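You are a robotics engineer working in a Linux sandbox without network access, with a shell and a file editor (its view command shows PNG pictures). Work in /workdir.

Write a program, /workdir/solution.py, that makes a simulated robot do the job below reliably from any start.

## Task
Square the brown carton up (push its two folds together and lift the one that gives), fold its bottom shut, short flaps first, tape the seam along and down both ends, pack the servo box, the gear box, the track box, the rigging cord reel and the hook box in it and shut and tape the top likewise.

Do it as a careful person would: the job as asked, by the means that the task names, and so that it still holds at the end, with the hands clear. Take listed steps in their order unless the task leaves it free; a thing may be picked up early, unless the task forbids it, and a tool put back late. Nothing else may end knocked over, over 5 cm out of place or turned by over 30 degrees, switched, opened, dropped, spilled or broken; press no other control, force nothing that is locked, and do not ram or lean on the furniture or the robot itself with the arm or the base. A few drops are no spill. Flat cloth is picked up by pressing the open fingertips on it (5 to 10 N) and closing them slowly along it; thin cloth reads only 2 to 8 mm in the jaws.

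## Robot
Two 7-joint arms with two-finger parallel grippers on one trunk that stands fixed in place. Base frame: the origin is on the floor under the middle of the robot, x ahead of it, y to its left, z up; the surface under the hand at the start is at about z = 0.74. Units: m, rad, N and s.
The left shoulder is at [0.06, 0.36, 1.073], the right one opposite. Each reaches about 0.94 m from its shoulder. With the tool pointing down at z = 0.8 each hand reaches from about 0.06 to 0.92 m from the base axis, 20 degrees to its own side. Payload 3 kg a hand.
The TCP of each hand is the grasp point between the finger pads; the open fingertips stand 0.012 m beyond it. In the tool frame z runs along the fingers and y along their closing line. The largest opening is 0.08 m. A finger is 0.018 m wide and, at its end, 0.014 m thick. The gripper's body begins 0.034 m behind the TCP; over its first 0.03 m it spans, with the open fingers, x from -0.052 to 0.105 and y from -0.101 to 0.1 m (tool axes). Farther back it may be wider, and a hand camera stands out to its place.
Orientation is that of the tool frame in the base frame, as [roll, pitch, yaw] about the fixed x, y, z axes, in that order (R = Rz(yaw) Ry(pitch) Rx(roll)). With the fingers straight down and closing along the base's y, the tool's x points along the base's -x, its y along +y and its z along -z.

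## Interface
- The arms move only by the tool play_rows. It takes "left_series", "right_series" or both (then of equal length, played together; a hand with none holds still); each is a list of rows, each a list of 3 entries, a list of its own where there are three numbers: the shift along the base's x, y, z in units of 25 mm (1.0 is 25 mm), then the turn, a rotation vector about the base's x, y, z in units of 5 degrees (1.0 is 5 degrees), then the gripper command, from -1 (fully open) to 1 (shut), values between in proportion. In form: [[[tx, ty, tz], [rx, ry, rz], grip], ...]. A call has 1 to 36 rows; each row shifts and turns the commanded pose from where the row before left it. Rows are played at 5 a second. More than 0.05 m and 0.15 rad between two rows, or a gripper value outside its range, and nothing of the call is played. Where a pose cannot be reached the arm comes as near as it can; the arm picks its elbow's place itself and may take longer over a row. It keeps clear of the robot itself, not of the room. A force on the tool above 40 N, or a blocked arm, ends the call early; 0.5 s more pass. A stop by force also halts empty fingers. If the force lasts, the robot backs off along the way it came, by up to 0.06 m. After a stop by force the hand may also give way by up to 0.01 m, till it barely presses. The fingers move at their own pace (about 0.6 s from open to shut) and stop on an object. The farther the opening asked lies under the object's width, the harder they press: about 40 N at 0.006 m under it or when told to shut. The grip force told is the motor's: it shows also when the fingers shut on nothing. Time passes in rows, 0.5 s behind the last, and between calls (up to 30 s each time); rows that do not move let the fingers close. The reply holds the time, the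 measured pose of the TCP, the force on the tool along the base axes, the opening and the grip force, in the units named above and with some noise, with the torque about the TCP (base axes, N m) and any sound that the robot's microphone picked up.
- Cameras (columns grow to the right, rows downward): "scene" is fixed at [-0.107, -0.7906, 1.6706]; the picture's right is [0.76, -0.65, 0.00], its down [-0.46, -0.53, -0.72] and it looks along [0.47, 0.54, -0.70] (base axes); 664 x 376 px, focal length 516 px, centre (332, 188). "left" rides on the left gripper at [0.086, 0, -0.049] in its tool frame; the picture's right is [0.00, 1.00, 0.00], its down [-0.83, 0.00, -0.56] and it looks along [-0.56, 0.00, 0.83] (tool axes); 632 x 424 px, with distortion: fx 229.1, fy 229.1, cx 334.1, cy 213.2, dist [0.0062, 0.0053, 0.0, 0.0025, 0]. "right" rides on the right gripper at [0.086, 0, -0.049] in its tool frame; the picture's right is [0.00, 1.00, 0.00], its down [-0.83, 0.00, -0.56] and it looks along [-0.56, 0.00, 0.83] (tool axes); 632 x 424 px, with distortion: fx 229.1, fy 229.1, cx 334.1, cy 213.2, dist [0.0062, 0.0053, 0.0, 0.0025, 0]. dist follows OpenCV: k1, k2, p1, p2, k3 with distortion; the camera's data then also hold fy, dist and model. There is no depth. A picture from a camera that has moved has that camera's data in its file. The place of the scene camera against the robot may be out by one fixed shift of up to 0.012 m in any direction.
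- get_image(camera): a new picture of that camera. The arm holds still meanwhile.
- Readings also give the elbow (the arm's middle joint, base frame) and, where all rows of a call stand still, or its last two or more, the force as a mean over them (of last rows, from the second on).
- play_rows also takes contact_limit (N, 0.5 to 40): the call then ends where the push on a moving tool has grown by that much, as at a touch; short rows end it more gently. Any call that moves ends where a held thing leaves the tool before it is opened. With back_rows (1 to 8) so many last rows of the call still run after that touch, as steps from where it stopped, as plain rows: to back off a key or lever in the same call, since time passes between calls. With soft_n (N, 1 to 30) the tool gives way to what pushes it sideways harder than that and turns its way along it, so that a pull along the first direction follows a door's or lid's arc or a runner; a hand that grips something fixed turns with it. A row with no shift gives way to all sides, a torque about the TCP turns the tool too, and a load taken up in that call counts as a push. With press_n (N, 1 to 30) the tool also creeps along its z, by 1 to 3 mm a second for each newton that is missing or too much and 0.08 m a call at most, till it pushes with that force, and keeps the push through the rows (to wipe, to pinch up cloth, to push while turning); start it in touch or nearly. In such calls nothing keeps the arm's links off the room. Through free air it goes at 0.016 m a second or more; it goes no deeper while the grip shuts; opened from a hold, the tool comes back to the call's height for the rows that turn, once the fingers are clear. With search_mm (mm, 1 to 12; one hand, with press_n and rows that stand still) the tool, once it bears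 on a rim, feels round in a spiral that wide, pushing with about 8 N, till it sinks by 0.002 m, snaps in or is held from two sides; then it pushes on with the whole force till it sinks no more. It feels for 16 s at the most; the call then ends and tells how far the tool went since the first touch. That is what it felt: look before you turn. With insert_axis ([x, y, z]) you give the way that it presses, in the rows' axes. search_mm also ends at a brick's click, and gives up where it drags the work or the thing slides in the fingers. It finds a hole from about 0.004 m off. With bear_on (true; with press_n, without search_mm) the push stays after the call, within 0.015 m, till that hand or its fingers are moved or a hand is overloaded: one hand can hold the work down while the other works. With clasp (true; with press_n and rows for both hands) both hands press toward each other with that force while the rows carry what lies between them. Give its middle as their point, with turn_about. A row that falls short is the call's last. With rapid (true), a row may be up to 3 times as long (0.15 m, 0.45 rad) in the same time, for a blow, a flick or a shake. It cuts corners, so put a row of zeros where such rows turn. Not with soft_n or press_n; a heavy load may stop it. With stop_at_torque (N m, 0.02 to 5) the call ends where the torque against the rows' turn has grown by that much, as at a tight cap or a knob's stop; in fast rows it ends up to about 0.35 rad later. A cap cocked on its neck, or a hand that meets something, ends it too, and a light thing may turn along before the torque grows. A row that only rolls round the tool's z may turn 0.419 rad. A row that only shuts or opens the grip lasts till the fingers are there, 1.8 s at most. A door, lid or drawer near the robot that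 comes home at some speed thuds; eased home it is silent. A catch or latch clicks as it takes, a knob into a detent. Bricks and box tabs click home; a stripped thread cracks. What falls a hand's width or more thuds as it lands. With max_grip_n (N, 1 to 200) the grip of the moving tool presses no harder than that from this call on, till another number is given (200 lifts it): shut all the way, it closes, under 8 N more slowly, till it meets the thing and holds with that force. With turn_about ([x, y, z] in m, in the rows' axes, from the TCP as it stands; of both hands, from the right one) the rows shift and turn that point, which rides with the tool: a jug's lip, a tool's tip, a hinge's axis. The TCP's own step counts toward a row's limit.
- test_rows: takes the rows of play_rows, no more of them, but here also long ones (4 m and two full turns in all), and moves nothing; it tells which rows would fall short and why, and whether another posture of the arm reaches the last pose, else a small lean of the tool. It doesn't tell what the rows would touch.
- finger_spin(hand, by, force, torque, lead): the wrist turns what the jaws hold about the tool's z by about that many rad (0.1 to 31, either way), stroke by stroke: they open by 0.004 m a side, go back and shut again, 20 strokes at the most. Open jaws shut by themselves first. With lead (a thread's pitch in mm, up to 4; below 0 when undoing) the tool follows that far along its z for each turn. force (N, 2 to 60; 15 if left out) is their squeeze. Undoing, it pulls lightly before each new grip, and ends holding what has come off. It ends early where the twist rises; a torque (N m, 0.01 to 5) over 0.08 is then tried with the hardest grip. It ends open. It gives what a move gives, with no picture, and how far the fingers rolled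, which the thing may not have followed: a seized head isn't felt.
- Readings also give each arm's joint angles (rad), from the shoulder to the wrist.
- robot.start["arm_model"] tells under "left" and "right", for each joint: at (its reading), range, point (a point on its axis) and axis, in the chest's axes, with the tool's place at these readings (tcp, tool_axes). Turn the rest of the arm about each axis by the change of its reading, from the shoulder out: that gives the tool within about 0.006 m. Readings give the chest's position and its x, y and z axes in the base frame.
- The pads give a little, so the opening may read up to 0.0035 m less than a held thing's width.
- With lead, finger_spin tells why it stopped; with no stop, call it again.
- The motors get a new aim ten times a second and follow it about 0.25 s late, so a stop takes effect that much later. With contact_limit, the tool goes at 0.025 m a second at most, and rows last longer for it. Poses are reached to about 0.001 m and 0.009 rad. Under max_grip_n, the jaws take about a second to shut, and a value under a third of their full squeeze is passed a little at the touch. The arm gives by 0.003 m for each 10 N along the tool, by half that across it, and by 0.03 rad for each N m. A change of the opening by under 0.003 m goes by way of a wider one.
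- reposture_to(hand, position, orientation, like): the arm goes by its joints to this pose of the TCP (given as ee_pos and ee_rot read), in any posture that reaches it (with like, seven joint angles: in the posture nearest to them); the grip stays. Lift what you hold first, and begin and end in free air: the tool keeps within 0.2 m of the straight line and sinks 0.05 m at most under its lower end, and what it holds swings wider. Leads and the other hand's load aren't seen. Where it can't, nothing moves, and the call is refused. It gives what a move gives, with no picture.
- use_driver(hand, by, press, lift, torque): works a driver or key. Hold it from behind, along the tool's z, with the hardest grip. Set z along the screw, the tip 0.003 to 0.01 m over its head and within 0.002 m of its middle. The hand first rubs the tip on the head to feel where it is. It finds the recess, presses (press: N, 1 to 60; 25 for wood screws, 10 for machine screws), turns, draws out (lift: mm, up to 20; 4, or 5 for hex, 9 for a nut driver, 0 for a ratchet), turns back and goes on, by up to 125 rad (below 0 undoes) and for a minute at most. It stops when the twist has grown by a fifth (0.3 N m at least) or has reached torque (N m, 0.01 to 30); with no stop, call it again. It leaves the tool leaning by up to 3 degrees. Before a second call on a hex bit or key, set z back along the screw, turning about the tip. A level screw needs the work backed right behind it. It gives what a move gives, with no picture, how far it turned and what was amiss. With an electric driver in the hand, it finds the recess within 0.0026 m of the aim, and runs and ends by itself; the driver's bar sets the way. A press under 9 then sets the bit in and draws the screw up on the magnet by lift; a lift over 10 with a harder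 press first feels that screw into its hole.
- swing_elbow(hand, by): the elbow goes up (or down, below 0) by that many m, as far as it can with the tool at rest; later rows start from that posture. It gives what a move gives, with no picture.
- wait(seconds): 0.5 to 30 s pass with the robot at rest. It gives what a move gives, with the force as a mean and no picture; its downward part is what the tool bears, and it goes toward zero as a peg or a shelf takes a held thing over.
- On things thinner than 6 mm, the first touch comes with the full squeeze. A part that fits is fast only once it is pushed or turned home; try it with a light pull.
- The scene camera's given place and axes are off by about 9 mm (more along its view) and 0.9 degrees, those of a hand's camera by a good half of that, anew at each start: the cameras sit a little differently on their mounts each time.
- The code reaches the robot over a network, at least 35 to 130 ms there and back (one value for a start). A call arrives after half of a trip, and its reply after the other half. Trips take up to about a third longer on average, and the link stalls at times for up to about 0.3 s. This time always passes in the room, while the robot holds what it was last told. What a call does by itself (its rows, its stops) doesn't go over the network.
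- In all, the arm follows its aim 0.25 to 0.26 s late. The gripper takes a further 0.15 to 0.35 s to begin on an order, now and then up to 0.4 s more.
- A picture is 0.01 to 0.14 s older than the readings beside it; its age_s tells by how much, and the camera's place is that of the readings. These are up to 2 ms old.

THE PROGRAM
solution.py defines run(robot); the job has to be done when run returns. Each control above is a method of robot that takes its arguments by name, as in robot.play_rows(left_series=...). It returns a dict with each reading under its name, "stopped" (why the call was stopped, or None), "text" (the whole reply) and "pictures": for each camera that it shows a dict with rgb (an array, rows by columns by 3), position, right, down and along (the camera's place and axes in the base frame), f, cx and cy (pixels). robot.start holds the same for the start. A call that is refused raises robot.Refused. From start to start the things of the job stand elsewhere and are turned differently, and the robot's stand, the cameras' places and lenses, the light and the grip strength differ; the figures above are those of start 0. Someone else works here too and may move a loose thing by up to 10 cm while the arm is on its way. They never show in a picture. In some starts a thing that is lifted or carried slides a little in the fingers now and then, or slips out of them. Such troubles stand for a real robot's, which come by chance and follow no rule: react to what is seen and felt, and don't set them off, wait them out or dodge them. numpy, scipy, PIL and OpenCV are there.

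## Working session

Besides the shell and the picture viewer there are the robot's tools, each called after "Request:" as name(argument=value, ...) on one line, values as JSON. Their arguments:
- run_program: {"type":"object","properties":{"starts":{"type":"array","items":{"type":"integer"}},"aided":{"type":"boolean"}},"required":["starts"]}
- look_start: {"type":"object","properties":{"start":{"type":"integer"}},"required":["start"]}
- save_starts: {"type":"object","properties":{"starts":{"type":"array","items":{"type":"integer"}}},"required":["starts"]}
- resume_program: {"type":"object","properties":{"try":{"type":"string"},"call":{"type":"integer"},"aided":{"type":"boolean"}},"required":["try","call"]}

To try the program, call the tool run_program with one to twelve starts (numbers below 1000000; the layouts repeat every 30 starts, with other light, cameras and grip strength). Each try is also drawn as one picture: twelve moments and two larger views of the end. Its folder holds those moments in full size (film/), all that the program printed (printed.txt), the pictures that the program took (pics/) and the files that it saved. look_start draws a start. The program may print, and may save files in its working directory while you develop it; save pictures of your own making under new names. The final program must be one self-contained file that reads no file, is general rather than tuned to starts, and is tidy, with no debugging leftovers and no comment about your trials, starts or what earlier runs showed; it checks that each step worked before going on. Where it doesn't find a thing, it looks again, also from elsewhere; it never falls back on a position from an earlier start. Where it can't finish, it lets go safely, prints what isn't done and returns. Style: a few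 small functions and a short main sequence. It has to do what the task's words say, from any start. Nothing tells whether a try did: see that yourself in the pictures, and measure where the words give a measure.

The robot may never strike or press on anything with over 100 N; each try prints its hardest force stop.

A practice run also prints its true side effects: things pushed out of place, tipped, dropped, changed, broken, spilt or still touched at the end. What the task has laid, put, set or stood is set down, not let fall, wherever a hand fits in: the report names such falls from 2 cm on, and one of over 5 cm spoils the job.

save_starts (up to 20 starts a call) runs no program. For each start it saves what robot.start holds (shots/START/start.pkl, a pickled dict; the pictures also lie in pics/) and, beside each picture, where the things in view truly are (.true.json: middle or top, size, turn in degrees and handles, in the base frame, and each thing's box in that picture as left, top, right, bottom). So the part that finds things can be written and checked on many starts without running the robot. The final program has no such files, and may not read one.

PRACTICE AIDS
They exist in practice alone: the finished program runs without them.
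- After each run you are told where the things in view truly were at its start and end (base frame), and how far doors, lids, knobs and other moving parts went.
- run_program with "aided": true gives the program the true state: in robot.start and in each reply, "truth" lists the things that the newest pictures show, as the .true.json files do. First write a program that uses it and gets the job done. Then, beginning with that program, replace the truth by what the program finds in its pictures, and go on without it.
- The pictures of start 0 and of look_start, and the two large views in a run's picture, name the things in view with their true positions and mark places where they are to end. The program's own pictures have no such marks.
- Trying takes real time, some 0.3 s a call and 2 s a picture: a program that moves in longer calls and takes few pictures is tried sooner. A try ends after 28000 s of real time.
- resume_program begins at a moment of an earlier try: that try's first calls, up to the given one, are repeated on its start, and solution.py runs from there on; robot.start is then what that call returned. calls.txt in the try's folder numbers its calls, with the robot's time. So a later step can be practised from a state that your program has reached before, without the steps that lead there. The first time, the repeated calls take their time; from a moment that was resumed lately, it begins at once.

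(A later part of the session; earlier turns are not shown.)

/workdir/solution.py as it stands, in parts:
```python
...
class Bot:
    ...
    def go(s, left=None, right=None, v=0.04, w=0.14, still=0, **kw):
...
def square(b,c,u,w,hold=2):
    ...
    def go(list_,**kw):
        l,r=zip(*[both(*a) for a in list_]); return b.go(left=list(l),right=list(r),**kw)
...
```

View /workdir/v/m.png

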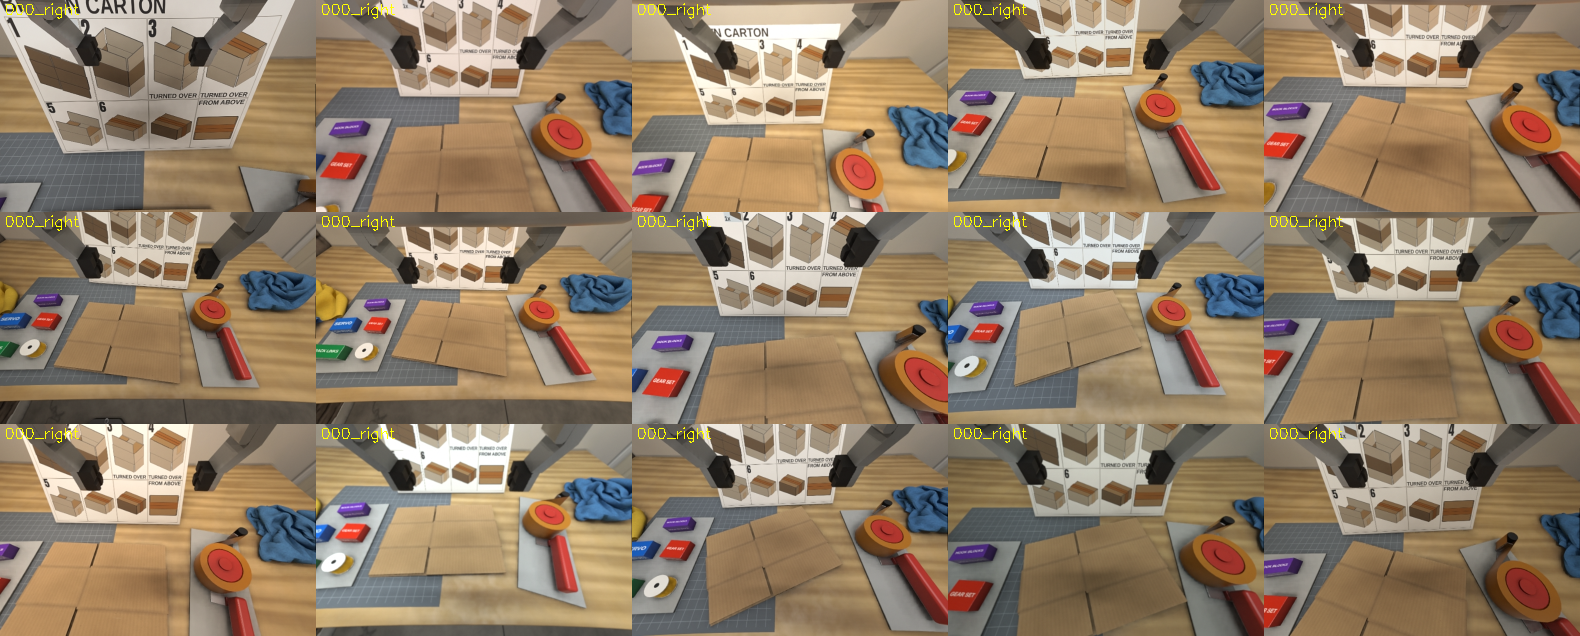

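```bash
mkdir -p /workdir/src && cd /workdir/src && cat > a_core.py <<'E'
"""Erects a carton, tapes its bottom, packs five goods in it and tapes its top."""
import cv2
import numpy as np
from scipy.optimize import least_squares
from scipy.spatial.transform import Rotation

X, Y, Z = np.eye(3)
HANDS = ('left', 'right')
TABLE = 0.74
BOARD = TABLE + 0.006
TIP = 0.012                           # fingertips beyond the TCP
HALF_LENGTH, HALF_WIDTH = 0.1, 0.07   # carton, to the hinges
FLAP = 0.07
UPRIGHT, UPTURNED = 0.0475, 0.116     # height of the carton's middle on its bottom and on its open top flaps
ROLLER = np.array([-0.1915, -0.032, -0.002])   # the tape gun's roller in the tool frame


class Trouble(Exception):
    """A step did not go as it should."""


# ---------------------------------------------------------------- geometry

def vec(*values):
    return np.array(values, float)


def unit(v):
    return v / np.linalg.norm(v)


def sind(degrees):
    return np.sin(np.radians(degrees))


def cosd(degrees):
    return np.cos(np.radians(degrees))


def rot(axis, degrees):
    return Rotation.from_rotvec(unit(axis) * np.radians(degrees)).as_matrix()


def heading(degrees):
    return vec(cosd(degrees), sind(degrees), 0)


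def bearing(v):
    return np.degrees(np.arctan2(v[1], v[0]))


def frame(z, x):
    """Tool orientation with the fingers along z and the camera on the side of x."""
    z = unit(z)
    x = unit(x - z * (x @ z))
    return np.column_stack([x, np.cross(z, x), z])


DOWN = frame(-Z, -X)


def jaws(opening):
    return max(-1.0, 1 - opening / 0.04)


def shifted(pose, by):
    return (pose[0] + by, *pose[1:])


# ---------------------------------------------------------------- motion

class Arms:
    """Moves the hands through waypoints (position, orientation, grip); None keeps a value."""

    def __init__(self, robot):
        self.robot, self.now, self.heard = robot, robot.start, ''
        self.grip = {h: jaws(self.now[h + '_opening']) for h in HANDS}
        self.aim = {h: self.pose(h) for h in HANDS}

    def pose(self, hand):
        return np.array(self.now[hand + '_ee_pos']), Rotation.from_euler('xyz', self.now[hand + '_ee_rot']).as_matrix()

    def force(self, hand):
        return np.array(self.now[hand + '_force'])

    def opening(self, hand):
        return self.now[hand + '_opening']

    def by(self, hand, shift):
        return (self.aim[hand][0] + shift,)

    def rows(self, ways, step, turn):
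        series = {h: [] for h in ways}
        for i in range(max(map(len, ways.values()))):
            legs = {}
            for hand, way in ways.items():
                old = (*self.aim[hand], self.grip[hand])
                given = (*(way[i] if i < len(way) else ()), None, None, None)
                p, R, self.grip[hand] = (o if g is None else g for o, g in zip(old, given))
                legs[hand] = p - old[0], Rotation.from_matrix(R @ old[1].T).as_rotvec()
                self.aim[hand] = p, R
            count = int(max(max(np.linalg.norm(s) / step, np.linalg.norm(t) / turn) for s, t in legs.values())) + 1
            for hand, (s, t) in legs.items():
                row = [(s / count / 0.025).tolist(), (np.degrees(t) / count / 5).tolist(), float(self.grip[hand])]
                series[hand] += [row] * count
        return series

    def move(self, left=None, right=None, step=0.04, turn=0.14, still=0, **options):
        ways = {h: way + [()] * still for h, way in zip(HANDS, (left, right)) if way}
        series = self.rows(ways, step, turn)
        self.heard = ''
        for i in range(0, len(series[next(iter(ways))]), 36):
            self.now = self.robot.play_rows(**{h + '_series': s[i:i + 36] for h, s in series.items()}, **options)
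            self.heard += ''.join(line for line in self.now['text'].splitlines() if line.startswith('heard'))
            dbg_move(self)
            if self.now['stopped']:
                self.aim = {h: self.pose(h) if h in ways else self.aim[h] for h in HANDS}
                raise Trouble(self.now['stopped'])
        for hand in ways:
            if 'press_n' in options:
                self.aim[hand] = self.pose(hand)
            elif np.linalg.norm(self.pose(hand)[0] - self.aim[hand][0]) > 0.02:
                self.aim[hand] = self.pose(hand)
                raise Trouble('the %s hand fell short' % hand)

    def one(self, hand, way, **options):
        self.move(**{hand: way}, **options)

    def pairs(self, way, **options):
        left, right = zip(*way)
        self.move(list(left), list(right), **options)

    def squeeze(self, hand, grip):
        self.one(hand, [(None, None, grip)], still=4)

    def wait(self, seconds):
        self.now = self.robot.wait(seconds=seconds)

    def park(self, *hands):
        """Straight up, then out to the hand's own side."""
        ways = {}
        for hand in hands or HANDS:
            p = self.aim[hand][0]
            ways[hand] = [(vec(p[0], p[1], max(p[2], 1.08)),), (vec(0.46, 0.2 if hand == 'left' else -0.45, 1.12), DOWN)]
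        self.move(**ways)


E
cat > c_job.py <<'E'
# ---------------------------------------------------------------- the carton

def square_up(arms, carton):
    """Pushes the folds together, lifts the right one and bends the walls past square so that they rest square."""
    c, u = carton
    w = np.cross(u, Z)

    def at(along, up, across=0.0):
        return vec(c[0], c[1], TABLE) + u * along + Z * up + w * across

    def finger(point, on_finger, lean, roll, yaw):
        R = rot(Z, -yaw) @ rot(u, roll) @ frame(-Z * cosd(lean) - u * sind(lean), -u)
        return point - R @ on_finger, R, jaws(0.05)

    def lifter(along, up, lean=22, roll=12, yaw=0):
        return finger(at(along, up, 0.008), vec(-0.009, -0.025, TIP), lean, roll, yaw)

    def presser(along, up, roll=0):
        return finger(at(along, up, -0.025), vec(0, 0.03, TIP), 0, roll, 45)

    def backer(along, up=0.0145):
        return at(along, up), frame(-Z, u), jaws(0.04)

    def rise(angle):
        return 0.004 + 0.14 * (sind(angle) - sind(2))

    def opening(angle):
        ease = 0.011 * np.interp(angle, [8, 14, 20, 40], [0, 0.4, 0.6, 0.85])
        return backer(0.098 + ease - 0.14 * (1 - cosd(angle))), lifter(-0.233 - ease, rise(angle))

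    def raising(angle):
        f = np.interp(angle, [45, 84], [0, 1])
        return (backer(-0.04 + 0.14 * cosd(angle) + max(0.0075, 0.047 - 0.0685 * cosd(angle)),
                       max(0.0145, 0.0685 * sind(angle) - 0.036)),
                lifter(-0.2425 + 0.002 * f, rise(angle) - 0.003 * f, 22 - 22 * f, 12 + 3 * f, 45 * f))

    def leaning(angle, press):
        return presser(-0.197 - 0.14 * cosd(angle), 0.0065 + 0.14 * sind(angle) - press)

    beside = backer(0.113), lifter(-0.248, 0.004)
    arms.pairs([[shifted(p, Z * 0.1) for p in beside]])
    arms.pairs([beside], step=0.02)
    arms.pairs([(backer(0.098), lifter(-0.233, 0.004))], step=0.003, still=2)
    dbg(arms, 'pushed')
    arms.pairs([opening(a) for a in (4, 6, 8, 10, 12, 14, 17, 20, 24, 28, 32, 36, 40, 45)], step=0.02, still=2)
    dbg(arms, '45')
    arms.pairs([raising(a) for a in range(48, 94, 3)], step=0.02, still=2)
    dbg(arms, '93')
    arms.move([arms.by('left', u * 0.005)], [presser(-0.197, 0.145, 8), presser(-0.197, 0.1425)],
              step=0.003, turn=0.05, still=2)
    dbg(arms, 'cap')
    arms.move([arms.by('left', u * 0.05 + Z * 0.01), arms.by('left', u * 0.15 + Z * 0.2)], step=0.03)
    arms.move(right=[leaning(a, 0.004) for a in range(93, 136, 3)], step=0.02, still=10)
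    dbg(arms, 'over')
    arms.move(right=[leaning(a, 0) for a in range(135, 99, -3)], step=0.02, still=2)
    arms.move(right=[arms.by('right', Z * 0.01 - u * 0.01), arms.by('right', Z * 0.02 - u * 0.05)], step=0.005)
    arms.park()


def clamp(middle, axis, half, line, tilt, camera, gap=-0.003):
    """Both hands' poses on two opposite walls; axis points to the left hand, line rolls the hands about it."""
    poses = []
    for inward in (-axis, axis):
        below = rot(axis, line) @ -Z
        z = inward * cosd(tilt) + below * sind(tilt)
        tips = middle - inward * (half + gap + 0.009 * abs(sind(tilt)))
        poses.append((tips - z * TIP, frame(z, -camera * below), jaws(0.052)))
    return poses


def carry(arms, open_first, way, open_last):
    """Takes the carton between both hands, follows the way and lets go."""
    arms.pairs([[(p + Z * 0.13, frame(-Z, R[:, 0] + R[:, 2] * 0.3 * np.sign(R[2, 0])), g) for p, R, g in open_first],
                [shifted(p, Z * 0.09) for p in open_first], open_first])
    arms.pairs(way[:1], step=0.004, still=2)
    dbg(arms, 'clamp')
    arms.pairs(way[1:-1], step=0.02)
    dbg(arms, 'carried')
    arms.pairs(way[-1:], step=0.003, still=2)
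    dbg(arms, 'down')
    arms.pairs([open_last], step=0.01)
    arms.park()


def upturn(arms, carton, spot):
    """Rolls the lying carton onto its top flaps, with its length along y."""
    c, u = carton
    grasp = Z * 0.015 - np.cross(u, Z) * 0.008

    def poses(roll, lift=0.012, gap=-0.003):
        axis = heading(np.interp(roll, [0, 90], [bearing(u), 90]))
        middle = c + (spot - c) * roll / 90
        middle[2] = TABLE + 0.0735 * cosd(roll) + UPTURNED * sind(roll) + lift
        offset = rot(axis, roll) @ rot(Z, bearing(axis) - bearing(u)) @ grasp
        return clamp(middle + offset, axis, 0.103, roll - 30, 30, 1, gap)

    carry(arms, poses(0, 0, 0.022), [poses(0, 0)] + [poses(a) for a in range(0, 91, 6)] + [poses(90, 0)],
          poses(90, 0, 0.022))


def turn_over(arms, carton, spot):
    """Rolls the carton from its top flaps onto its taped bottom, with its length along x."""
    c, u = carton

    def poses(f, height, roll, gap=-0.002):
        middle = c + (spot - c) * f
        middle[2] = TABLE + height
        return clamp(middle, heading(90 + bearing(u) * (1 - f)), 0.0715, roll, 36 * cosd(roll), -1, gap)

    way = [poses(f, UPTURNED + 0.055 * f, 0) for f in np.linspace(0, 1, 6)]
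    way += [poses(1, np.interp(a, [130, 180], [0.171, 0.125]), a) for a in range(6, 181, 6)]
    way += [poses(1, UPRIGHT + 0.01, 180), poses(1, UPRIGHT + 0.002, 180)]
    carry(arms, poses(0, UPTURNED, 0, 0.02), way, poses(1, UPRIGHT + 0.002, 180, 0.02))


def slide_round(arms, carton, spot, yaw):
    """Pinches a standing long flap and slides the carton to the spot, its length along the given yaw."""
    c, u = carton

    def pinch(f):
        along = heading(bearing(u) + (yaw - bearing(u)) * f)
        p = c + (spot - c) * f + np.cross(along, Z) * 0.0715
        return vec(p[0], p[1], c[2] + 0.095), frame(-Z, -along)

    p, R = pinch(0)
    arms.move(right=[(p + Z * 0.07, R, jaws(0.05)), (p,)])
    arms.squeeze('right', 1)
    dbg(arms, 'pinch %.4f' % arms.opening('right'))
    arms.move(right=[pinch(f) for f in np.linspace(0.1, 1, 10)], step=0.015, turn=0.07, still=2)
    dbg(arms, 'slid')
    arms.squeeze('right', jaws(0.04))
    arms.move(right=[arms.by('right', Z * 0.08)])


def on_flap(hinge, inward, angle, reach, tilt, opening, gap=0.0):
    """Pose with the fingertips on the outside of a flap folded in by angle, reach from its hinge."""
    z = inward * cosd(tilt) - Z * sind(tilt)
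    normal = inward * cosd(angle) - Z * sind(angle)
    tips = hinge + reach * (inward * sind(angle) + Z * cosd(angle))
    tips -= normal * (0.003 + gap + 0.009 * abs(sind(angle - tilt)))
    return tips - z * TIP, frame(z, Z), jaws(opening)


def fold_pair(arms, poses, furthest, gap, seconds):
    """Both hands fold two opposite flaps together and hold them there to set the creases."""
    ready = poses(0, 0.02)
    arms.pairs([[shifted(p, Z * 0.09) for p in poses(0, 0.05)], ready])
    arms.pairs([poses(a, 0) for a in range(0, furthest, 5)], step=0.008)
    arms.pairs([poses(furthest, gap)], step=0.003, still=2)
    dbg(arms, 'folded', True)
    arms.wait(seconds)
    arms.pairs([poses(a, 0) for a in range(furthest, 19, -10)] + [ready], step=0.015)
    arms.park()


def fold_short_flaps(arms, carton):
    c, u = carton

    def poses(angle, gap):
        reach = np.interp(angle, [0, 60, 90, 135], [0.035, 0.03, 0.027, 0.022])
        tilt = np.interp(angle, [100, 135], [30, 46])
        return [on_flap(c + out * HALF_LENGTH + Z * 0.0425, -out, angle, reach, tilt, 0.06, gap) for out in (u, -u)]

    fold_pair(arms, poses, 135, -0.006, 30)


def fold_long_flaps(arms, carton):
    c, u = carton
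    side = np.cross(Z, u)

    def poses(angle, gap):
        reach = np.interp(angle, [0, 40, 90], [0.055, 0.05, 0.035])
        return [on_flap(c + out * HALF_WIDTH + Z * 0.046, -out, angle, reach, 40, 0.076, gap) for out in (side, -side)]

    fold_pair(arms, poses, 90, -0.002, 5)


# ---------------------------------------------------------------- taping

def gun_pose(roller, ahead, lean):
    """Tool pose that puts the roller there, with the handle leaning ahead by lean."""
    x = Z * cosd(lean) + ahead * sind(lean)
    R = frame(np.cross(ahead, Z), x)
    return roller - R @ ROLLER, R


def take_gun(arms, gun):
    c, u = gun
    grasp = c - u * 0.05 - np.cross(Z, u) * 0.016 - Z * 0.002, frame(-Z, -u)
    arms.move(right=[(*shifted(grasp, Z * 0.08), jaws(0.055))])
    arms.move(right=[grasp], step=0.02)
    arms.squeeze('right', 1)
    arms.move(right=[shifted(grasp, Z * 0.03)], step=0.01)
    arms.move(right=[shifted(grasp, Z * 0.22)], step=0.03)
    dbg(arms, 'gun %.4f' % arms.opening('right'))
    return grasp


def return_gun(arms, grasp):
    arms.move(right=[shifted(grasp, Z * 0.22), shifted(grasp, Z * 0.015)])
    arms.move(right=[shifted(grasp, Z * 0.001)], step=0.004, still=2)
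    dbg(arms, 'gun down')
    arms.squeeze('right', jaws(0.05))
    arms.move(right=[shifted(grasp, Z * 0.2)])


def tape_seam(arms, carton):
    """One strip up the far end, along the seam and down the near end, while the left hand holds the carton."""
    c, u = carton
    top, ahead, side = c + Z * UPRIGHT, -u, np.cross(Z, u)

    def gun(along, up, lean):
        return gun_pose(top + ahead * along + Z * up, ahead, lean)

    def roller():
        p, R = arms.pose('right')
        return p + R @ ROLLER

    def roll(into, force, along, up, lean):
        """Presses the roller on a face and rolls it to the given place on that face."""
        arms.move(right=[()], still=11, press_n=force, insert_axis=into.tolist())
        goal = top + ahead * along + Z * up
        goal += into * ((roller() - goal) @ into)
        arms.move(right=[gun_pose(goal, ahead, lean)], step=0.005, press_n=force, insert_axis=into.tolist())
        dbg(arms, 'roll %s %s' % (((roller() - top) @ np.column_stack([ahead, side, Z])).round(4), arms.heard))

    def ease_off(by):
        arms.move(right=[arms.by('right', by)], step=0.004, still=1)
        arms.aim['right'] = arms.pose('right')

    def astride(up):
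        return top + ahead * 0.07 + Z * (up + TIP), frame(-Z, ahead), jaws(0.056)

    def sideways(up):
        return shifted(on_flap(top + u * 0.02 + side * HALF_WIDTH - Z * 0.003, -side, 90, 0.025, 45, 0.06), Z * up)

    arms.move([astride(0.09), astride(0.045)], [gun_pose(top - side * 0.22 + Z * 0.1, ahead, 50),
                                                gun_pose(top - side * 0.2 + u * 0.07 + Z * 0.07, ahead, 10)])
    arms.move([astride(-0.005)], step=0.005, still=2)
    dbg(arms, 'astride', True)
    arms.move(right=[gun(-0.13, 0.05, 5), gun(-0.128, -0.055, 5), gun(-0.119, -0.055, 5)], step=0.025)
    roll(ahead, 4.8, 0, 0, 5)
    ease_off(u * 0.008)
    arms.move(right=[gun(-0.113, 0.014, 8), gun(-0.102, 0.02, 10), gun(-0.095, 0.018, 10)], step=0.006)
    roll(-Z, 8, -0.07, 0, 10)
    arms.move([astride(0.04)], step=0.01)
    arms.move([astride(0.08), shifted(astride(0.13), side * 0.22), shifted(sideways(0.1), side * 0.15)])
    roll(-Z, 8, 0.085, 0, 20)
    arms.move([sideways(0.06), sideways(0.01)])
    arms.move([sideways(-0.005)], step=0.004, still=2)
    dbg(arms, 'sideways', True)
    roll(-Z, 8, 0.1, 0, 20)
    ease_off(Z * 0.005)
    arms.move(right=[gun(0.112, 0.014, 25), gun(0.125, 0.006, 54), gun(0.121, -0.007, 54)], step=0.006, turn=0.1)
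    roll(u, 4.8, 0, -0.055, 54)
    roll(u, 4.8, 0, -0.055, 35)
    ease_off(ahead * 0.015)
    arms.move(right=[gun(0.14, 0.06, 25)], step=0.02)
    arms.move([sideways(0.03)], step=0.01)
    arms.move([shifted(sideways(0.15), side * 0.15)], [gun_pose(top - side * 0.22 + Z * 0.1, ahead, 50)])


# ---------------------------------------------------------------- packing

def pack(arms, good, size, slot):
    c, u = good
    R = frame(-Z, u)
    grasp = vec(c[0], c[1], BOARD + size[2] - 0.005)
    arms.move([(grasp + Z * 0.07, R, jaws(size[1] + 0.026))])
    arms.move([(grasp,)], step=0.02)
    arms.squeeze('left', 1)
    arms.move([(vec(c[0], c[1], slot[2] + 0.08),)], step=0.03)
    dbg(arms, 'good %.4f' % arms.opening('left'))
    arms.move([(slot + Z * 0.08, frame(-Z, Y))], step=0.03)
    arms.move([(slot,)], step=0.015, still=1)
    dbg(arms, 'slot')
    arms.squeeze('left', jaws(size[1] + 0.008))
    arms.move([(slot + Z * 0.08,)])


E
cat > d_main.py <<'E'
GOODS = {'gear box': ((0.056, 0.05, 0.024), (0, 0.033)),
         'servo box': ((0.062, 0.044, 0.026), (0, -0.031)),
         'track box': ((0.084, 0.036, 0.028), (-0.05, 0)),
         'hook box': ((0.07, 0.034, 0.03), (0.05, -0.026)),
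         'rigging cord reel': ((0.044, 0.044, 0.028), (0.048, 0.037))}


def shut(arms, eyes, carton, spot, gun):
    carton = eyes.locate('right', 'open', carton)
    fold_short_flaps(arms, carton)
    carton = eyes.locate('right', 'half', carton)
    slide_round(arms, carton, spot, 25)
    carton = eyes.locate('right', 'half', (vec(*spot[:2], carton[0][2]), heading(25)))
    fold_long_flaps(arms, carton)
    gun = eyes.locate('right', 'gun', gun)
    grasp = take_gun(arms, gun)
    carton = eyes.locate('left', 'roof', carton)
    tape_seam(arms, carton)
    return_gun(arms, grasp)
    arms.park()
    return eyes.locate('right', 'shut', carton)


def job(arms, eyes, stage=0):
    arms.park()
    leaflet = eyes.locate('right', 'leaflet', (vec(0.72, -0.2, TABLE), Y))
    foot = leaflet[0]
    spot = vec(np.clip(0.485, foot[0] - 0.255, foot[0] - 0.17), foot[1] + 0.06, TABLE)
    gun = vec(foot[0] - 0.19, foot[1] - 0.29, BOARD + 0.029), X
    carton = vec(*spot[:2], TABLE + UPTURNED), Y
    if stage < 1:
        carton = eyes.locate('right', 'flat', (foot + vec(-0.19, 0.085, 0), Y))
        square_up(arms, carton)
        carton = eyes.locate('right', 'tube', carton)
        upturn(arms, carton, spot - Y * 0.03)
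    if stage < 2:
        carton = shut(arms, eyes, (vec(spot[0], spot[1] - 0.03, TABLE + UPTURNED), Y), spot, gun)
        turn_over(arms, carton, spot - Y * 0.02)
    carton = vec(spot[0], spot[1] - 0.02, TABLE + UPRIGHT), X
    if stage < 3:
        for name, (size, (along, across)) in GOODS.items():
            carton = eyes.locate('left', 'open', carton)
            good = eyes.locate('left', name, (vec(foot[0] - 0.21, foot[1] + 0.315, BOARD), Y))
            c, u = carton
            pack(arms, good, size, c + u * along + np.cross(Z, u) * across + Z * 0.088)
        carton = eyes.locate('left', 'open', carton)
        arms.park()
    if stage < 4:
        carton = eyes.locate('right', 'open', carton)
        slide_round(arms, carton, spot - Y * 0.03, 90)
    shut(arms, eyes, (vec(spot[0], spot[1] - 0.03, TABLE + UPRIGHT), Y), spot, gun)
    arms.park()


def run(robot):
    arms = Arms(robot)
    try:
        job(arms, Eyes(arms), STAGE)
    except Trouble as trouble:
        log('TROUBLE', trouble)
        dbg(arms, 'end', True)
E
cat > dbg.py <<'E'
np.set_printoptions(precision=4, suppress=True, linewidth=160)
_log=open('log.txt','w')
def log(*a): print(*a,file=_log,flush=True)
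def truth(r): return {t['name'].replace('brown carton ',''): t for t in r.get('truth', [])}
def dbg_move(arms):
    extra=[l[:200] for l in arms.now['text'].split('\n') if not l.startswith(('time','left_','right_','chest','left joints','right joints','stops so','heard: rip'))]
    if extra or arms.now['stopped']: log('  TXT t=%.0f'%arms.now['time'],extra,arms.now['stopped'] or '')
def dbg(arms,tag,flaps=False):
    T=truth(arms.now); c=T.get('brown carton',{})
    s=' '.join('%s=%.0f'%(n[0]+n.split()[1][0].upper(),t['now']) for n,t in sorted(T.items()) if 'now' in t and (flaps and abs(t['now'])>3 or n=='right wall'))
    log('[%s] t=%.0f'%(tag,arms.now['time']),c.get('centre',''),c.get('yaw',''),c.get('tilt',''),s,'L',arms.now['left_force'],'R',arms.now['right_force'])
def true_pose(T,kind,prior):
    c0,u0=prior; c0=c0.copy()
    if kind in('flat','tube','open','half','roof','shut'):
        t=T['brown carton']; u=heading(t['yaw']); c=vec(*t['centre'])
        if kind not in('flat','tube'):
            if 'inside' in T: c=vec(*T['inside']['top'])
            else: c=min((c+s*np.cross(Z,u)*.0715 for s in(1,-1)),key=lambda q:np.linalg.norm((q-c0)[:2]))
    else:
        t=T[{'gun':'red tape gun'}.get(kind,kind)]; u=heading(t['yaw']); c=vec(*t['centre'])
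        if 'reel' in kind: u=u0
        if kind=='leaflet': u=u*np.sign(u[1]); c=c-np.cross(u,Z)*.0965
    c[2]=c0[2]
    return c,u*np.sign(u@u0)
E
cat > b_truth.py <<'E'
class Eyes:
    def __init__(self,arms): self.arms=arms; self.n=0
    def shoot(self,hand,target,height):
        R=rot(Y,20)@DOWN; cam=target+Z*height-X*height*.22
        p=self.arms.aim[hand][0]; q=cam-R@vec(.086,0,-.049)
        self.arms.one(hand,[(vec(p[0],p[1],max(p[2],min(q[2],1.06))),None,-1),(q,R)],still=1)
        r=self.arms.robot.get_image(camera=hand); self.T=truth(r); return r['pictures'][hand]
    def locate(self,hand,kind,prior):
        c,u=prior
        target,h={'leaflet':(c-X*.15,.42),'flat':(c-u*.07,.36),'tube':(c+Z*.146,.27),'gun':(c,.28)}.get(kind,(c+Z*.116,.22) if kind in('open','half') else (c+Z*.05,.27) if kind in('roof','shut') else (c,.27))
        pic=self.shoot(hand,target,h)
        try: pose=true_pose(self.T,kind,prior)
        except KeyError: raise Trouble('no '+kind)
        self.n+=1
        import pickle
        pickle.dump(dict(kind=kind,hand=hand,prior=prior,true=pose,T=self.T,pic={k:(cv2.imencode('.png',v)[1] if k=='rgb' else v) for k,v in pic.items()}),open('look%02d.pkl'%self.n,'wb'))
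        log('LOOK',kind,pose[0],round(bearing(pose[1])),'moved',(pose[0]-c)[:2],' '.join('%s=%.0f'%(n[0]+n.split()[1][0].upper(),t['now']) for n,t in sorted(self.T.items()) if 'now' in t and abs(t['now'])>3) if kind in('tube','half','roof','shut') else '')
        return pose


E
cd .. && cat > mk.sh <<'E'
#!/bin/bash
# mk.sh eyes stage
cd /workdir/src; (cat a_core.py dbg.py ${1:-b_truth.py} c_job.py d_main.py; echo "STAGE=${2:-0}") > /workdir/solution.py
E
cat > p.sh <<'E'
#!/bin/bash
# p.sh [run-prefix] [sed]
r=${1:-$(ls /workdir/runs | tail -1 | cut -c1-3)}
for d in /workdir/runs/$r*; do echo "== $d $(tail -1 $d/calls.txt)"; cat $(find $d -name log.txt) | sed -E "$2"; done; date
E
./mk.sh; python -c "import ast;ast.parse(open('solution.py').read())"
```

```text
(no output)
```

Request:
run_program(starts=[3], aided=true)

```text
start 3: the program ran to its end; ended at 24 s after 11 calls; force stops 1, the hardest at 40 N; side effects: none; picture: runs/035_start3/film.png
truly, at the start (base frame, m): brown carton middle [0.478, -0.088, 0.742], turned -89.0 degrees; servo box middle [0.428, 0.194, 0.759], turned -87.0 degrees; brown carton inside top [0.438, -0.088, 0.813], turned -89.0 degrees; gear box middle [0.427, 0.094, 0.758], turned -96.0 degrees; track box middle [0.338, 0.187, 0.76], turned -94.0 degrees; rigging cord reel middle [0.337, 0.085, 0.76], turned 89.0 degrees; hook box middle [0.514, 0.128, 0.761], turned -85.0 degrees; brown carton back wall middle [0.479, -0.228, 0.751], turned to 178.0 degrees (shut 90.0, open 0.0); yellow duster middle [0.585, 0.359, 0.756]; brown carton back top flap middle [0.56, -0.227, 0.751], turned to 0.0 degrees (shut 90.0, open 0.0); blue bench towel middle [0.445, 0.39, 0.756]; brown carton right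 wall middle [0.479, -0.258, 0.744], turned to 2.0 degrees (shut 90.0, open 0.0); brown carton right top flap middle [0.557, -0.257, 0.744], turned to -0.0 degrees (shut 90.0, open 0.0); goods board middle [0.422, 0.144, 0.743], turned -91.0 degrees; brown carton back bottom flap middle [0.398, -0.228, 0.751], turned to 0.0 degrees (shut 90.0, open 0.0); brown carton right bottom flap middle [0.402, -0.258, 0.744], turned to -0.0 degrees (shut 90.0, open 0.0)
truly, at the end (base frame, m): brown carton middle [0.487, -0.226, 0.742], turned -86.0 degrees; servo box middle [0.428, 0.194, 0.759], turned -87.0 degrees; brown carton inside top [0.447, -0.228, 0.813], turned -86.0 degrees; gear box middle [0.427, 0.094, 0.758], turned -96.0 degrees; track box middle [0.338, 0.187, 0.76], turned -94.0 degrees; rigging cord reel middle [0.337, 0.085, 0.76], turned 89.0 degrees; hook box middle [0.514, 0.128, 0.761], turned -85.0 degrees; brown carton back wall middle [0.494, -0.339, 0.827], turned to 144.3 degrees (shut 90.0, open 0.0); brown carton back bottom flap middle [0.413, -0.344, 0.827], turned to -0.0 degrees (shut 90.0, open 0.0); brown carton left wall middle [0.484, -0.181, 0.786], turned to 35.7 degrees (shut 90.0, open 0.0); brown carton back top flap middle [0.575, -0.334, 0.827], turned to -0.0 degrees (shut 90.0, open 0.0); brown carton left top flap middle [0.561, -0.176, 0.786], turned to -0.0 degrees (shut 90.0, open 0.0); brown carton left bottom flap middle [0.406, -0.187, 0.786], turned to -0.0 degrees (shut 90.0, open 0.0); brown carton right wall middle [0.497, -0.383, 0.783], turned to 35.7 degrees (shut 90.0, open 0.0); brown carton right bottom flap middle [0.42, -0.388, 0.783], turned to -0.0 degrees (shut 90.0, open 0.0); brown carton right top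 flap middle [0.574, -0.378, 0.783], turned to -0.0 degrees (shut 90.0, open 0.0)
truly, parts that move: brown carton back wall turns from 90 (shut) to 0 (open) degrees: 178 at the start, 99.6 to 178 on the way, 144.3 at the end; brown carton back top flap turns from 90 (shut) to 0 (open) degrees: 0 at the start, 0 to 0 on the way, -0 at the end; brown carton right wall turns from 90 (shut) to 0 (open) degrees: 2 at the start, 2 to 80.4 on the way, 35.7 at the end; brown carton right top flap turns from 90 (shut) to 0 (open) degrees: -0 at the start, -0 to -0 on the way, -0 at the end; brown carton back bottom flap turns from 90 (shut) to 0 (open) degrees: 0 at the start, 0 to 0 on the way, -0 at the end; brown carton right bottom flap turns from 90 (shut) to 0 (open) degrees: -0 at the start, -0 to -0 on the way, -0 at the end; brown carton front top flap turns from 90 (shut) to 0 (open) degrees: 0 at the start, 0 to 0.1 on the way, 0.1 at the end; brown carton left top flap turns from 90 (shut) to 0 (open) degrees: 0 at the start, 0 to 0 on the way, -0 at the end
```

```bash
cd /workdir && ./p.sh
```

```text
== /workdir/runs/035_start3 11 23.9 s play_rows
LOOK leaflet [ 0.6535 -0.175   0.74  ] 90 moved [-0.0665  0.025 ] 
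LOOK flat [ 0.478 -0.088  0.74 ] 91 moved [0.0145 0.002 ] 
[pushed] t=13 [0.477, -0.089, 0.742] -89.0 0 rW=2 L [-2.9, 25.3, 7.6] R [1.6, -22.3, 2.5]
[45] t=17 [0.478, -0.13, 0.742] -89.0 0 rW=45 L [-1.6, 4.4, 0.3] R [0.3, -4.4, 2.6]
[93] t=21 [0.482, -0.214, 0.742] -89.0 0 rW=80 L [-0.9, 24.6, 6.1] R [2.4, -17.9, 9.4]
  TXT t=24 ['stopped in row 11 (right hand): the force on the tool passed its limit at 40 N (the readings are from after the stop); the commanded pose is now the measured one'] stopped in row 11 (right hand): the force on the tool passed its limit at 40 N (the readings are from after the stop); the commanded pose is now the measured one
TROUBLE stopped in row 11 (right hand): the force on the tool passed its limit at 40 N (the readings are from after the stop); the commanded pose is now the measured one
[end] t=24 [0.487, -0.226, 0.742] -86.0 0 bW=144 lW=36 rW=36 L [0.3, -1.9, -0.7] R [0.0, -0.9, -0.7]
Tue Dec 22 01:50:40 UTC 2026
```

```bash
cd /workdir && cat src/a_core.py src/dbg.py src/b_truth.py && cat mk.sh p.sh
```

```text
"""Erects a carton, tapes its bottom, packs five goods in it and tapes its top."""
import cv2
import numpy as np
from scipy.optimize import least_squares
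from scipy.spatial.transform import Rotation

X, Y, Z = np.eye(3)
HANDS = ('left', 'right')
TABLE = 0.74
BOARD = TABLE + 0.006
TIP = 0.012                           # fingertips beyond the TCP
HALF_LENGTH, HALF_WIDTH = 0.1, 0.07   # carton, to the hinges
FLAP = 0.07
UPRIGHT, UPTURNED = 0.0475, 0.116     # height of the carton's middle on its bottom and on its open top flaps
ROLLER = np.array([-0.1915, -0.032, -0.002])   # the tape gun's roller in the tool frame


class Trouble(Exception):
    """A step did not go as it should."""


# ---------------------------------------------------------------- geometry

def vec(*values):
    return np.array(values, float)


def unit(v):
    return v / np.linalg.norm(v)


def sind(degrees):
    return np.sin(np.radians(degrees))


def cosd(degrees):
    return np.cos(np.radians(degrees))


def rot(axis, degrees):
    return Rotation.from_rotvec(unit(axis) * np.radians(degrees)).as_matrix()


def heading(degrees):
    return vec(cosd(degrees), sind(degrees), 0)


def bearing(v):
    return np.degrees(np.arctan2(v[1], v[0]))


def frame(z, x):
    """Tool orientation with the fingers along z and the camera on the side of x."""
    z = unit(z)
    x = unit(x - z * (x @ z))
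    return np.column_stack([x, np.cross(z, x), z])


DOWN = frame(-Z, -X)


def jaws(opening):
    return max(-1.0, 1 - opening / 0.04)


def shifted(pose, by):
    return (pose[0] + by, *pose[1:])


# ---------------------------------------------------------------- motion

class Arms:
    """Moves the hands through waypoints (position, orientation, grip); None keeps a value."""

    def __init__(self, robot):
        self.robot, self.now, self.heard = robot, robot.start, ''
        self.grip = {h: jaws(self.now[h + '_opening']) for h in HANDS}
        self.aim = {h: self.pose(h) for h in HANDS}

    def pose(self, hand):
        return np.array(self.now[hand + '_ee_pos']), Rotation.from_euler('xyz', self.now[hand + '_ee_rot']).as_matrix()

    def force(self, hand):
        return np.array(self.now[hand + '_force'])

    def opening(self, hand):
        return self.now[hand + '_opening']

    def by(self, hand, shift):
        return (self.aim[hand][0] + shift,)

    def rows(self, ways, step, turn):
        series = {h: [] for h in ways}
        for i in range(max(map(len, ways.values()))):
            legs = {}
            for hand, way in ways.items():
                old = (*self.aim[hand], self.grip[hand])
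                given = (*(way[i] if i < len(way) else ()), None, None, None)
                p, R, self.grip[hand] = (o if g is None else g for o, g in zip(old, given))
                legs[hand] = p - old[0], Rotation.from_matrix(R @ old[1].T).as_rotvec()
                self.aim[hand] = p, R
            count = int(max(max(np.linalg.norm(s) / step, np.linalg.norm(t) / turn) for s, t in legs.values())) + 1
            for hand, (s, t) in legs.items():
                row = [(s / count / 0.025).tolist(), (np.degrees(t) / count / 5).tolist(), float(self.grip[hand])]
                series[hand] += [row] * count
        return series

    def move(self, left=None, right=None, step=0.04, turn=0.14, still=0, **options):
        ways = {h: way + [()] * still for h, way in zip(HANDS, (left, right)) if way}
        series = self.rows(ways, step, turn)
        self.heard = ''
        for i in range(0, len(series[next(iter(ways))]), 36):
            self.now = self.robot.play_rows(**{h + '_series': s[i:i + 36] for h, s in series.items()}, **options)
            self.heard += ''.join(line for line in self.now['text'].splitlines() if line.startswith('heard'))
            dbg_move(self)
            if self.now['stopped']:
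                self.aim = {h: self.pose(h) if h in ways else self.aim[h] for h in HANDS}
                raise Trouble(self.now['stopped'])
        for hand in ways:
            if 'press_n' in options:
                self.aim[hand] = self.pose(hand)
            elif np.linalg.norm(self.pose(hand)[0] - self.aim[hand][0]) > 0.02:
                self.aim[hand] = self.pose(hand)
                raise Trouble('the %s hand fell short' % hand)

    def one(self, hand, way, **options):
        self.move(**{hand: way}, **options)

    def pairs(self, way, **options):
        left, right = zip(*way)
        self.move(list(left), list(right), **options)

    def squeeze(self, hand, grip):
        self.one(hand, [(None, None, grip)], still=4)

    def wait(self, seconds):
        self.now = self.robot.wait(seconds=seconds)

    def park(self, *hands):
        """Straight up, then out to the hand's own side."""
        ways = {}
        for hand in hands or HANDS:
            p = self.aim[hand][0]
            ways[hand] = [(vec(p[0], p[1], max(p[2], 1.08)),), (vec(0.46, 0.2 if hand == 'left' else -0.45, 1.12), DOWN)]
        self.move(**ways)


np.set_printoptions(precision=4, suppress=True, linewidth=160)
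_log=open('log.txt','w')
def log(*a): print(*a,file=_log,flush=True)
def truth(r): return {t['name'].replace('brown carton ',''): t for t in r.get('truth', [])}
def dbg_move(arms):
    extra=[l[:200] for l in arms.now['text'].split('\n') if not l.startswith(('time','left_','right_','chest','left joints','right joints','stops so','heard: rip'))]
    if extra or arms.now['stopped']: log('  TXT t=%.0f'%arms.now['time'],extra,arms.now['stopped'] or '')
def dbg(arms,tag,flaps=False):
    T=truth(arms.now); c=T.get('brown carton',{})
    s=' '.join('%s=%.0f'%(n[0]+n.split()[1][0].upper(),t['now']) for n,t in sorted(T.items()) if 'now' in t and (flaps and abs(t['now'])>3 or n=='right wall'))
    log('[%s] t=%.0f'%(tag,arms.now['time']),c.get('centre',''),c.get('yaw',''),c.get('tilt',''),s,'L',arms.now['left_force'],'R',arms.now['right_force'])
def true_pose(T,kind,prior):
    c0,u0=prior; c0=c0.copy()
    if kind in('flat','tube','open','half','roof','shut'):
        t=T['brown carton']; u=heading(t['yaw']); c=vec(*t['centre'])
        if kind not in('flat','tube'):
            if 'inside' in T: c=vec(*T['inside']['top'])
            else: c=min((c+s*np.cross(Z,u)*.0715 for s in(1,-1)),key=lambda q:np.linalg.norm((q-c0)[:2]))
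    else:
        t=T[{'gun':'red tape gun'}.get(kind,kind)]; u=heading(t['yaw']); c=vec(*t['centre'])
        if 'reel' in kind: u=u0
        if kind=='leaflet': u=u*np.sign(u[1]); c=c-np.cross(u,Z)*.0965
    c[2]=c0[2]
    return c,u*np.sign(u@u0)
class Eyes:
    def __init__(self,arms): self.arms=arms; self.n=0
    def shoot(self,hand,target,height):
        R=rot(Y,20)@DOWN; cam=target+Z*height-X*height*.22
        p=self.arms.aim[hand][0]; q=cam-R@vec(.086,0,-.049)
        self.arms.one(hand,[(vec(p[0],p[1],max(p[2],min(q[2],1.06))),None,-1),(q,R)],still=1)
        r=self.arms.robot.get_image(camera=hand); self.T=truth(r); return r['pictures'][hand]
    def locate(self,hand,kind,prior):
        c,u=prior
        target,h={'leaflet':(c-X*.15,.42),'flat':(c-u*.07,.36),'tube':(c+Z*.146,.27),'gun':(c,.28)}.get(kind,(c+Z*.116,.22) if kind in('open','half') else (c+Z*.05,.27) if kind in('roof','shut') else (c,.27))
        pic=self.shoot(hand,target,h)
        try: pose=true_pose(self.T,kind,prior)
        except KeyError: raise Trouble('no '+kind)
        self.n+=1
        import pickle
        pickle.dump(dict(kind=kind,hand=hand,prior=prior,true=pose,T=self.T,pic={k:(cv2.imencode('.png',v)[1] if k=='rgb' else v) for k,v in pic.items()}),open('look%02d.pkl'%self.n,'wb'))
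        log('LOOK',kind,pose[0],round(bearing(pose[1])),'moved',(pose[0]-c)[:2],' '.join('%s=%.0f'%(n[0]+n.split()[1][0].upper(),t['now']) for n,t in sorted(self.T.items()) if 'now' in t and abs(t['now'])>3) if kind in('tube','half','roof','shut') else '')
        return pose


#!/bin/bash
# mk.sh eyes stage
cd /workdir/src; (cat a_core.py dbg.py ${1:-b_truth.py} c_job.py d_main.py; echo "STAGE=${2:-0}") > /workdir/solution.py
#!/bin/bash
# p.sh [run-prefix] [sed]
r=${1:-$(ls /workdir/runs | tail -1 | cut -c1-3)}
for d in /workdir/runs/$r*; do echo "== $d $(tail -1 $d/calls.txt)"; cat $(find $d -name log.txt) | sed -E "$2"; done; date
```

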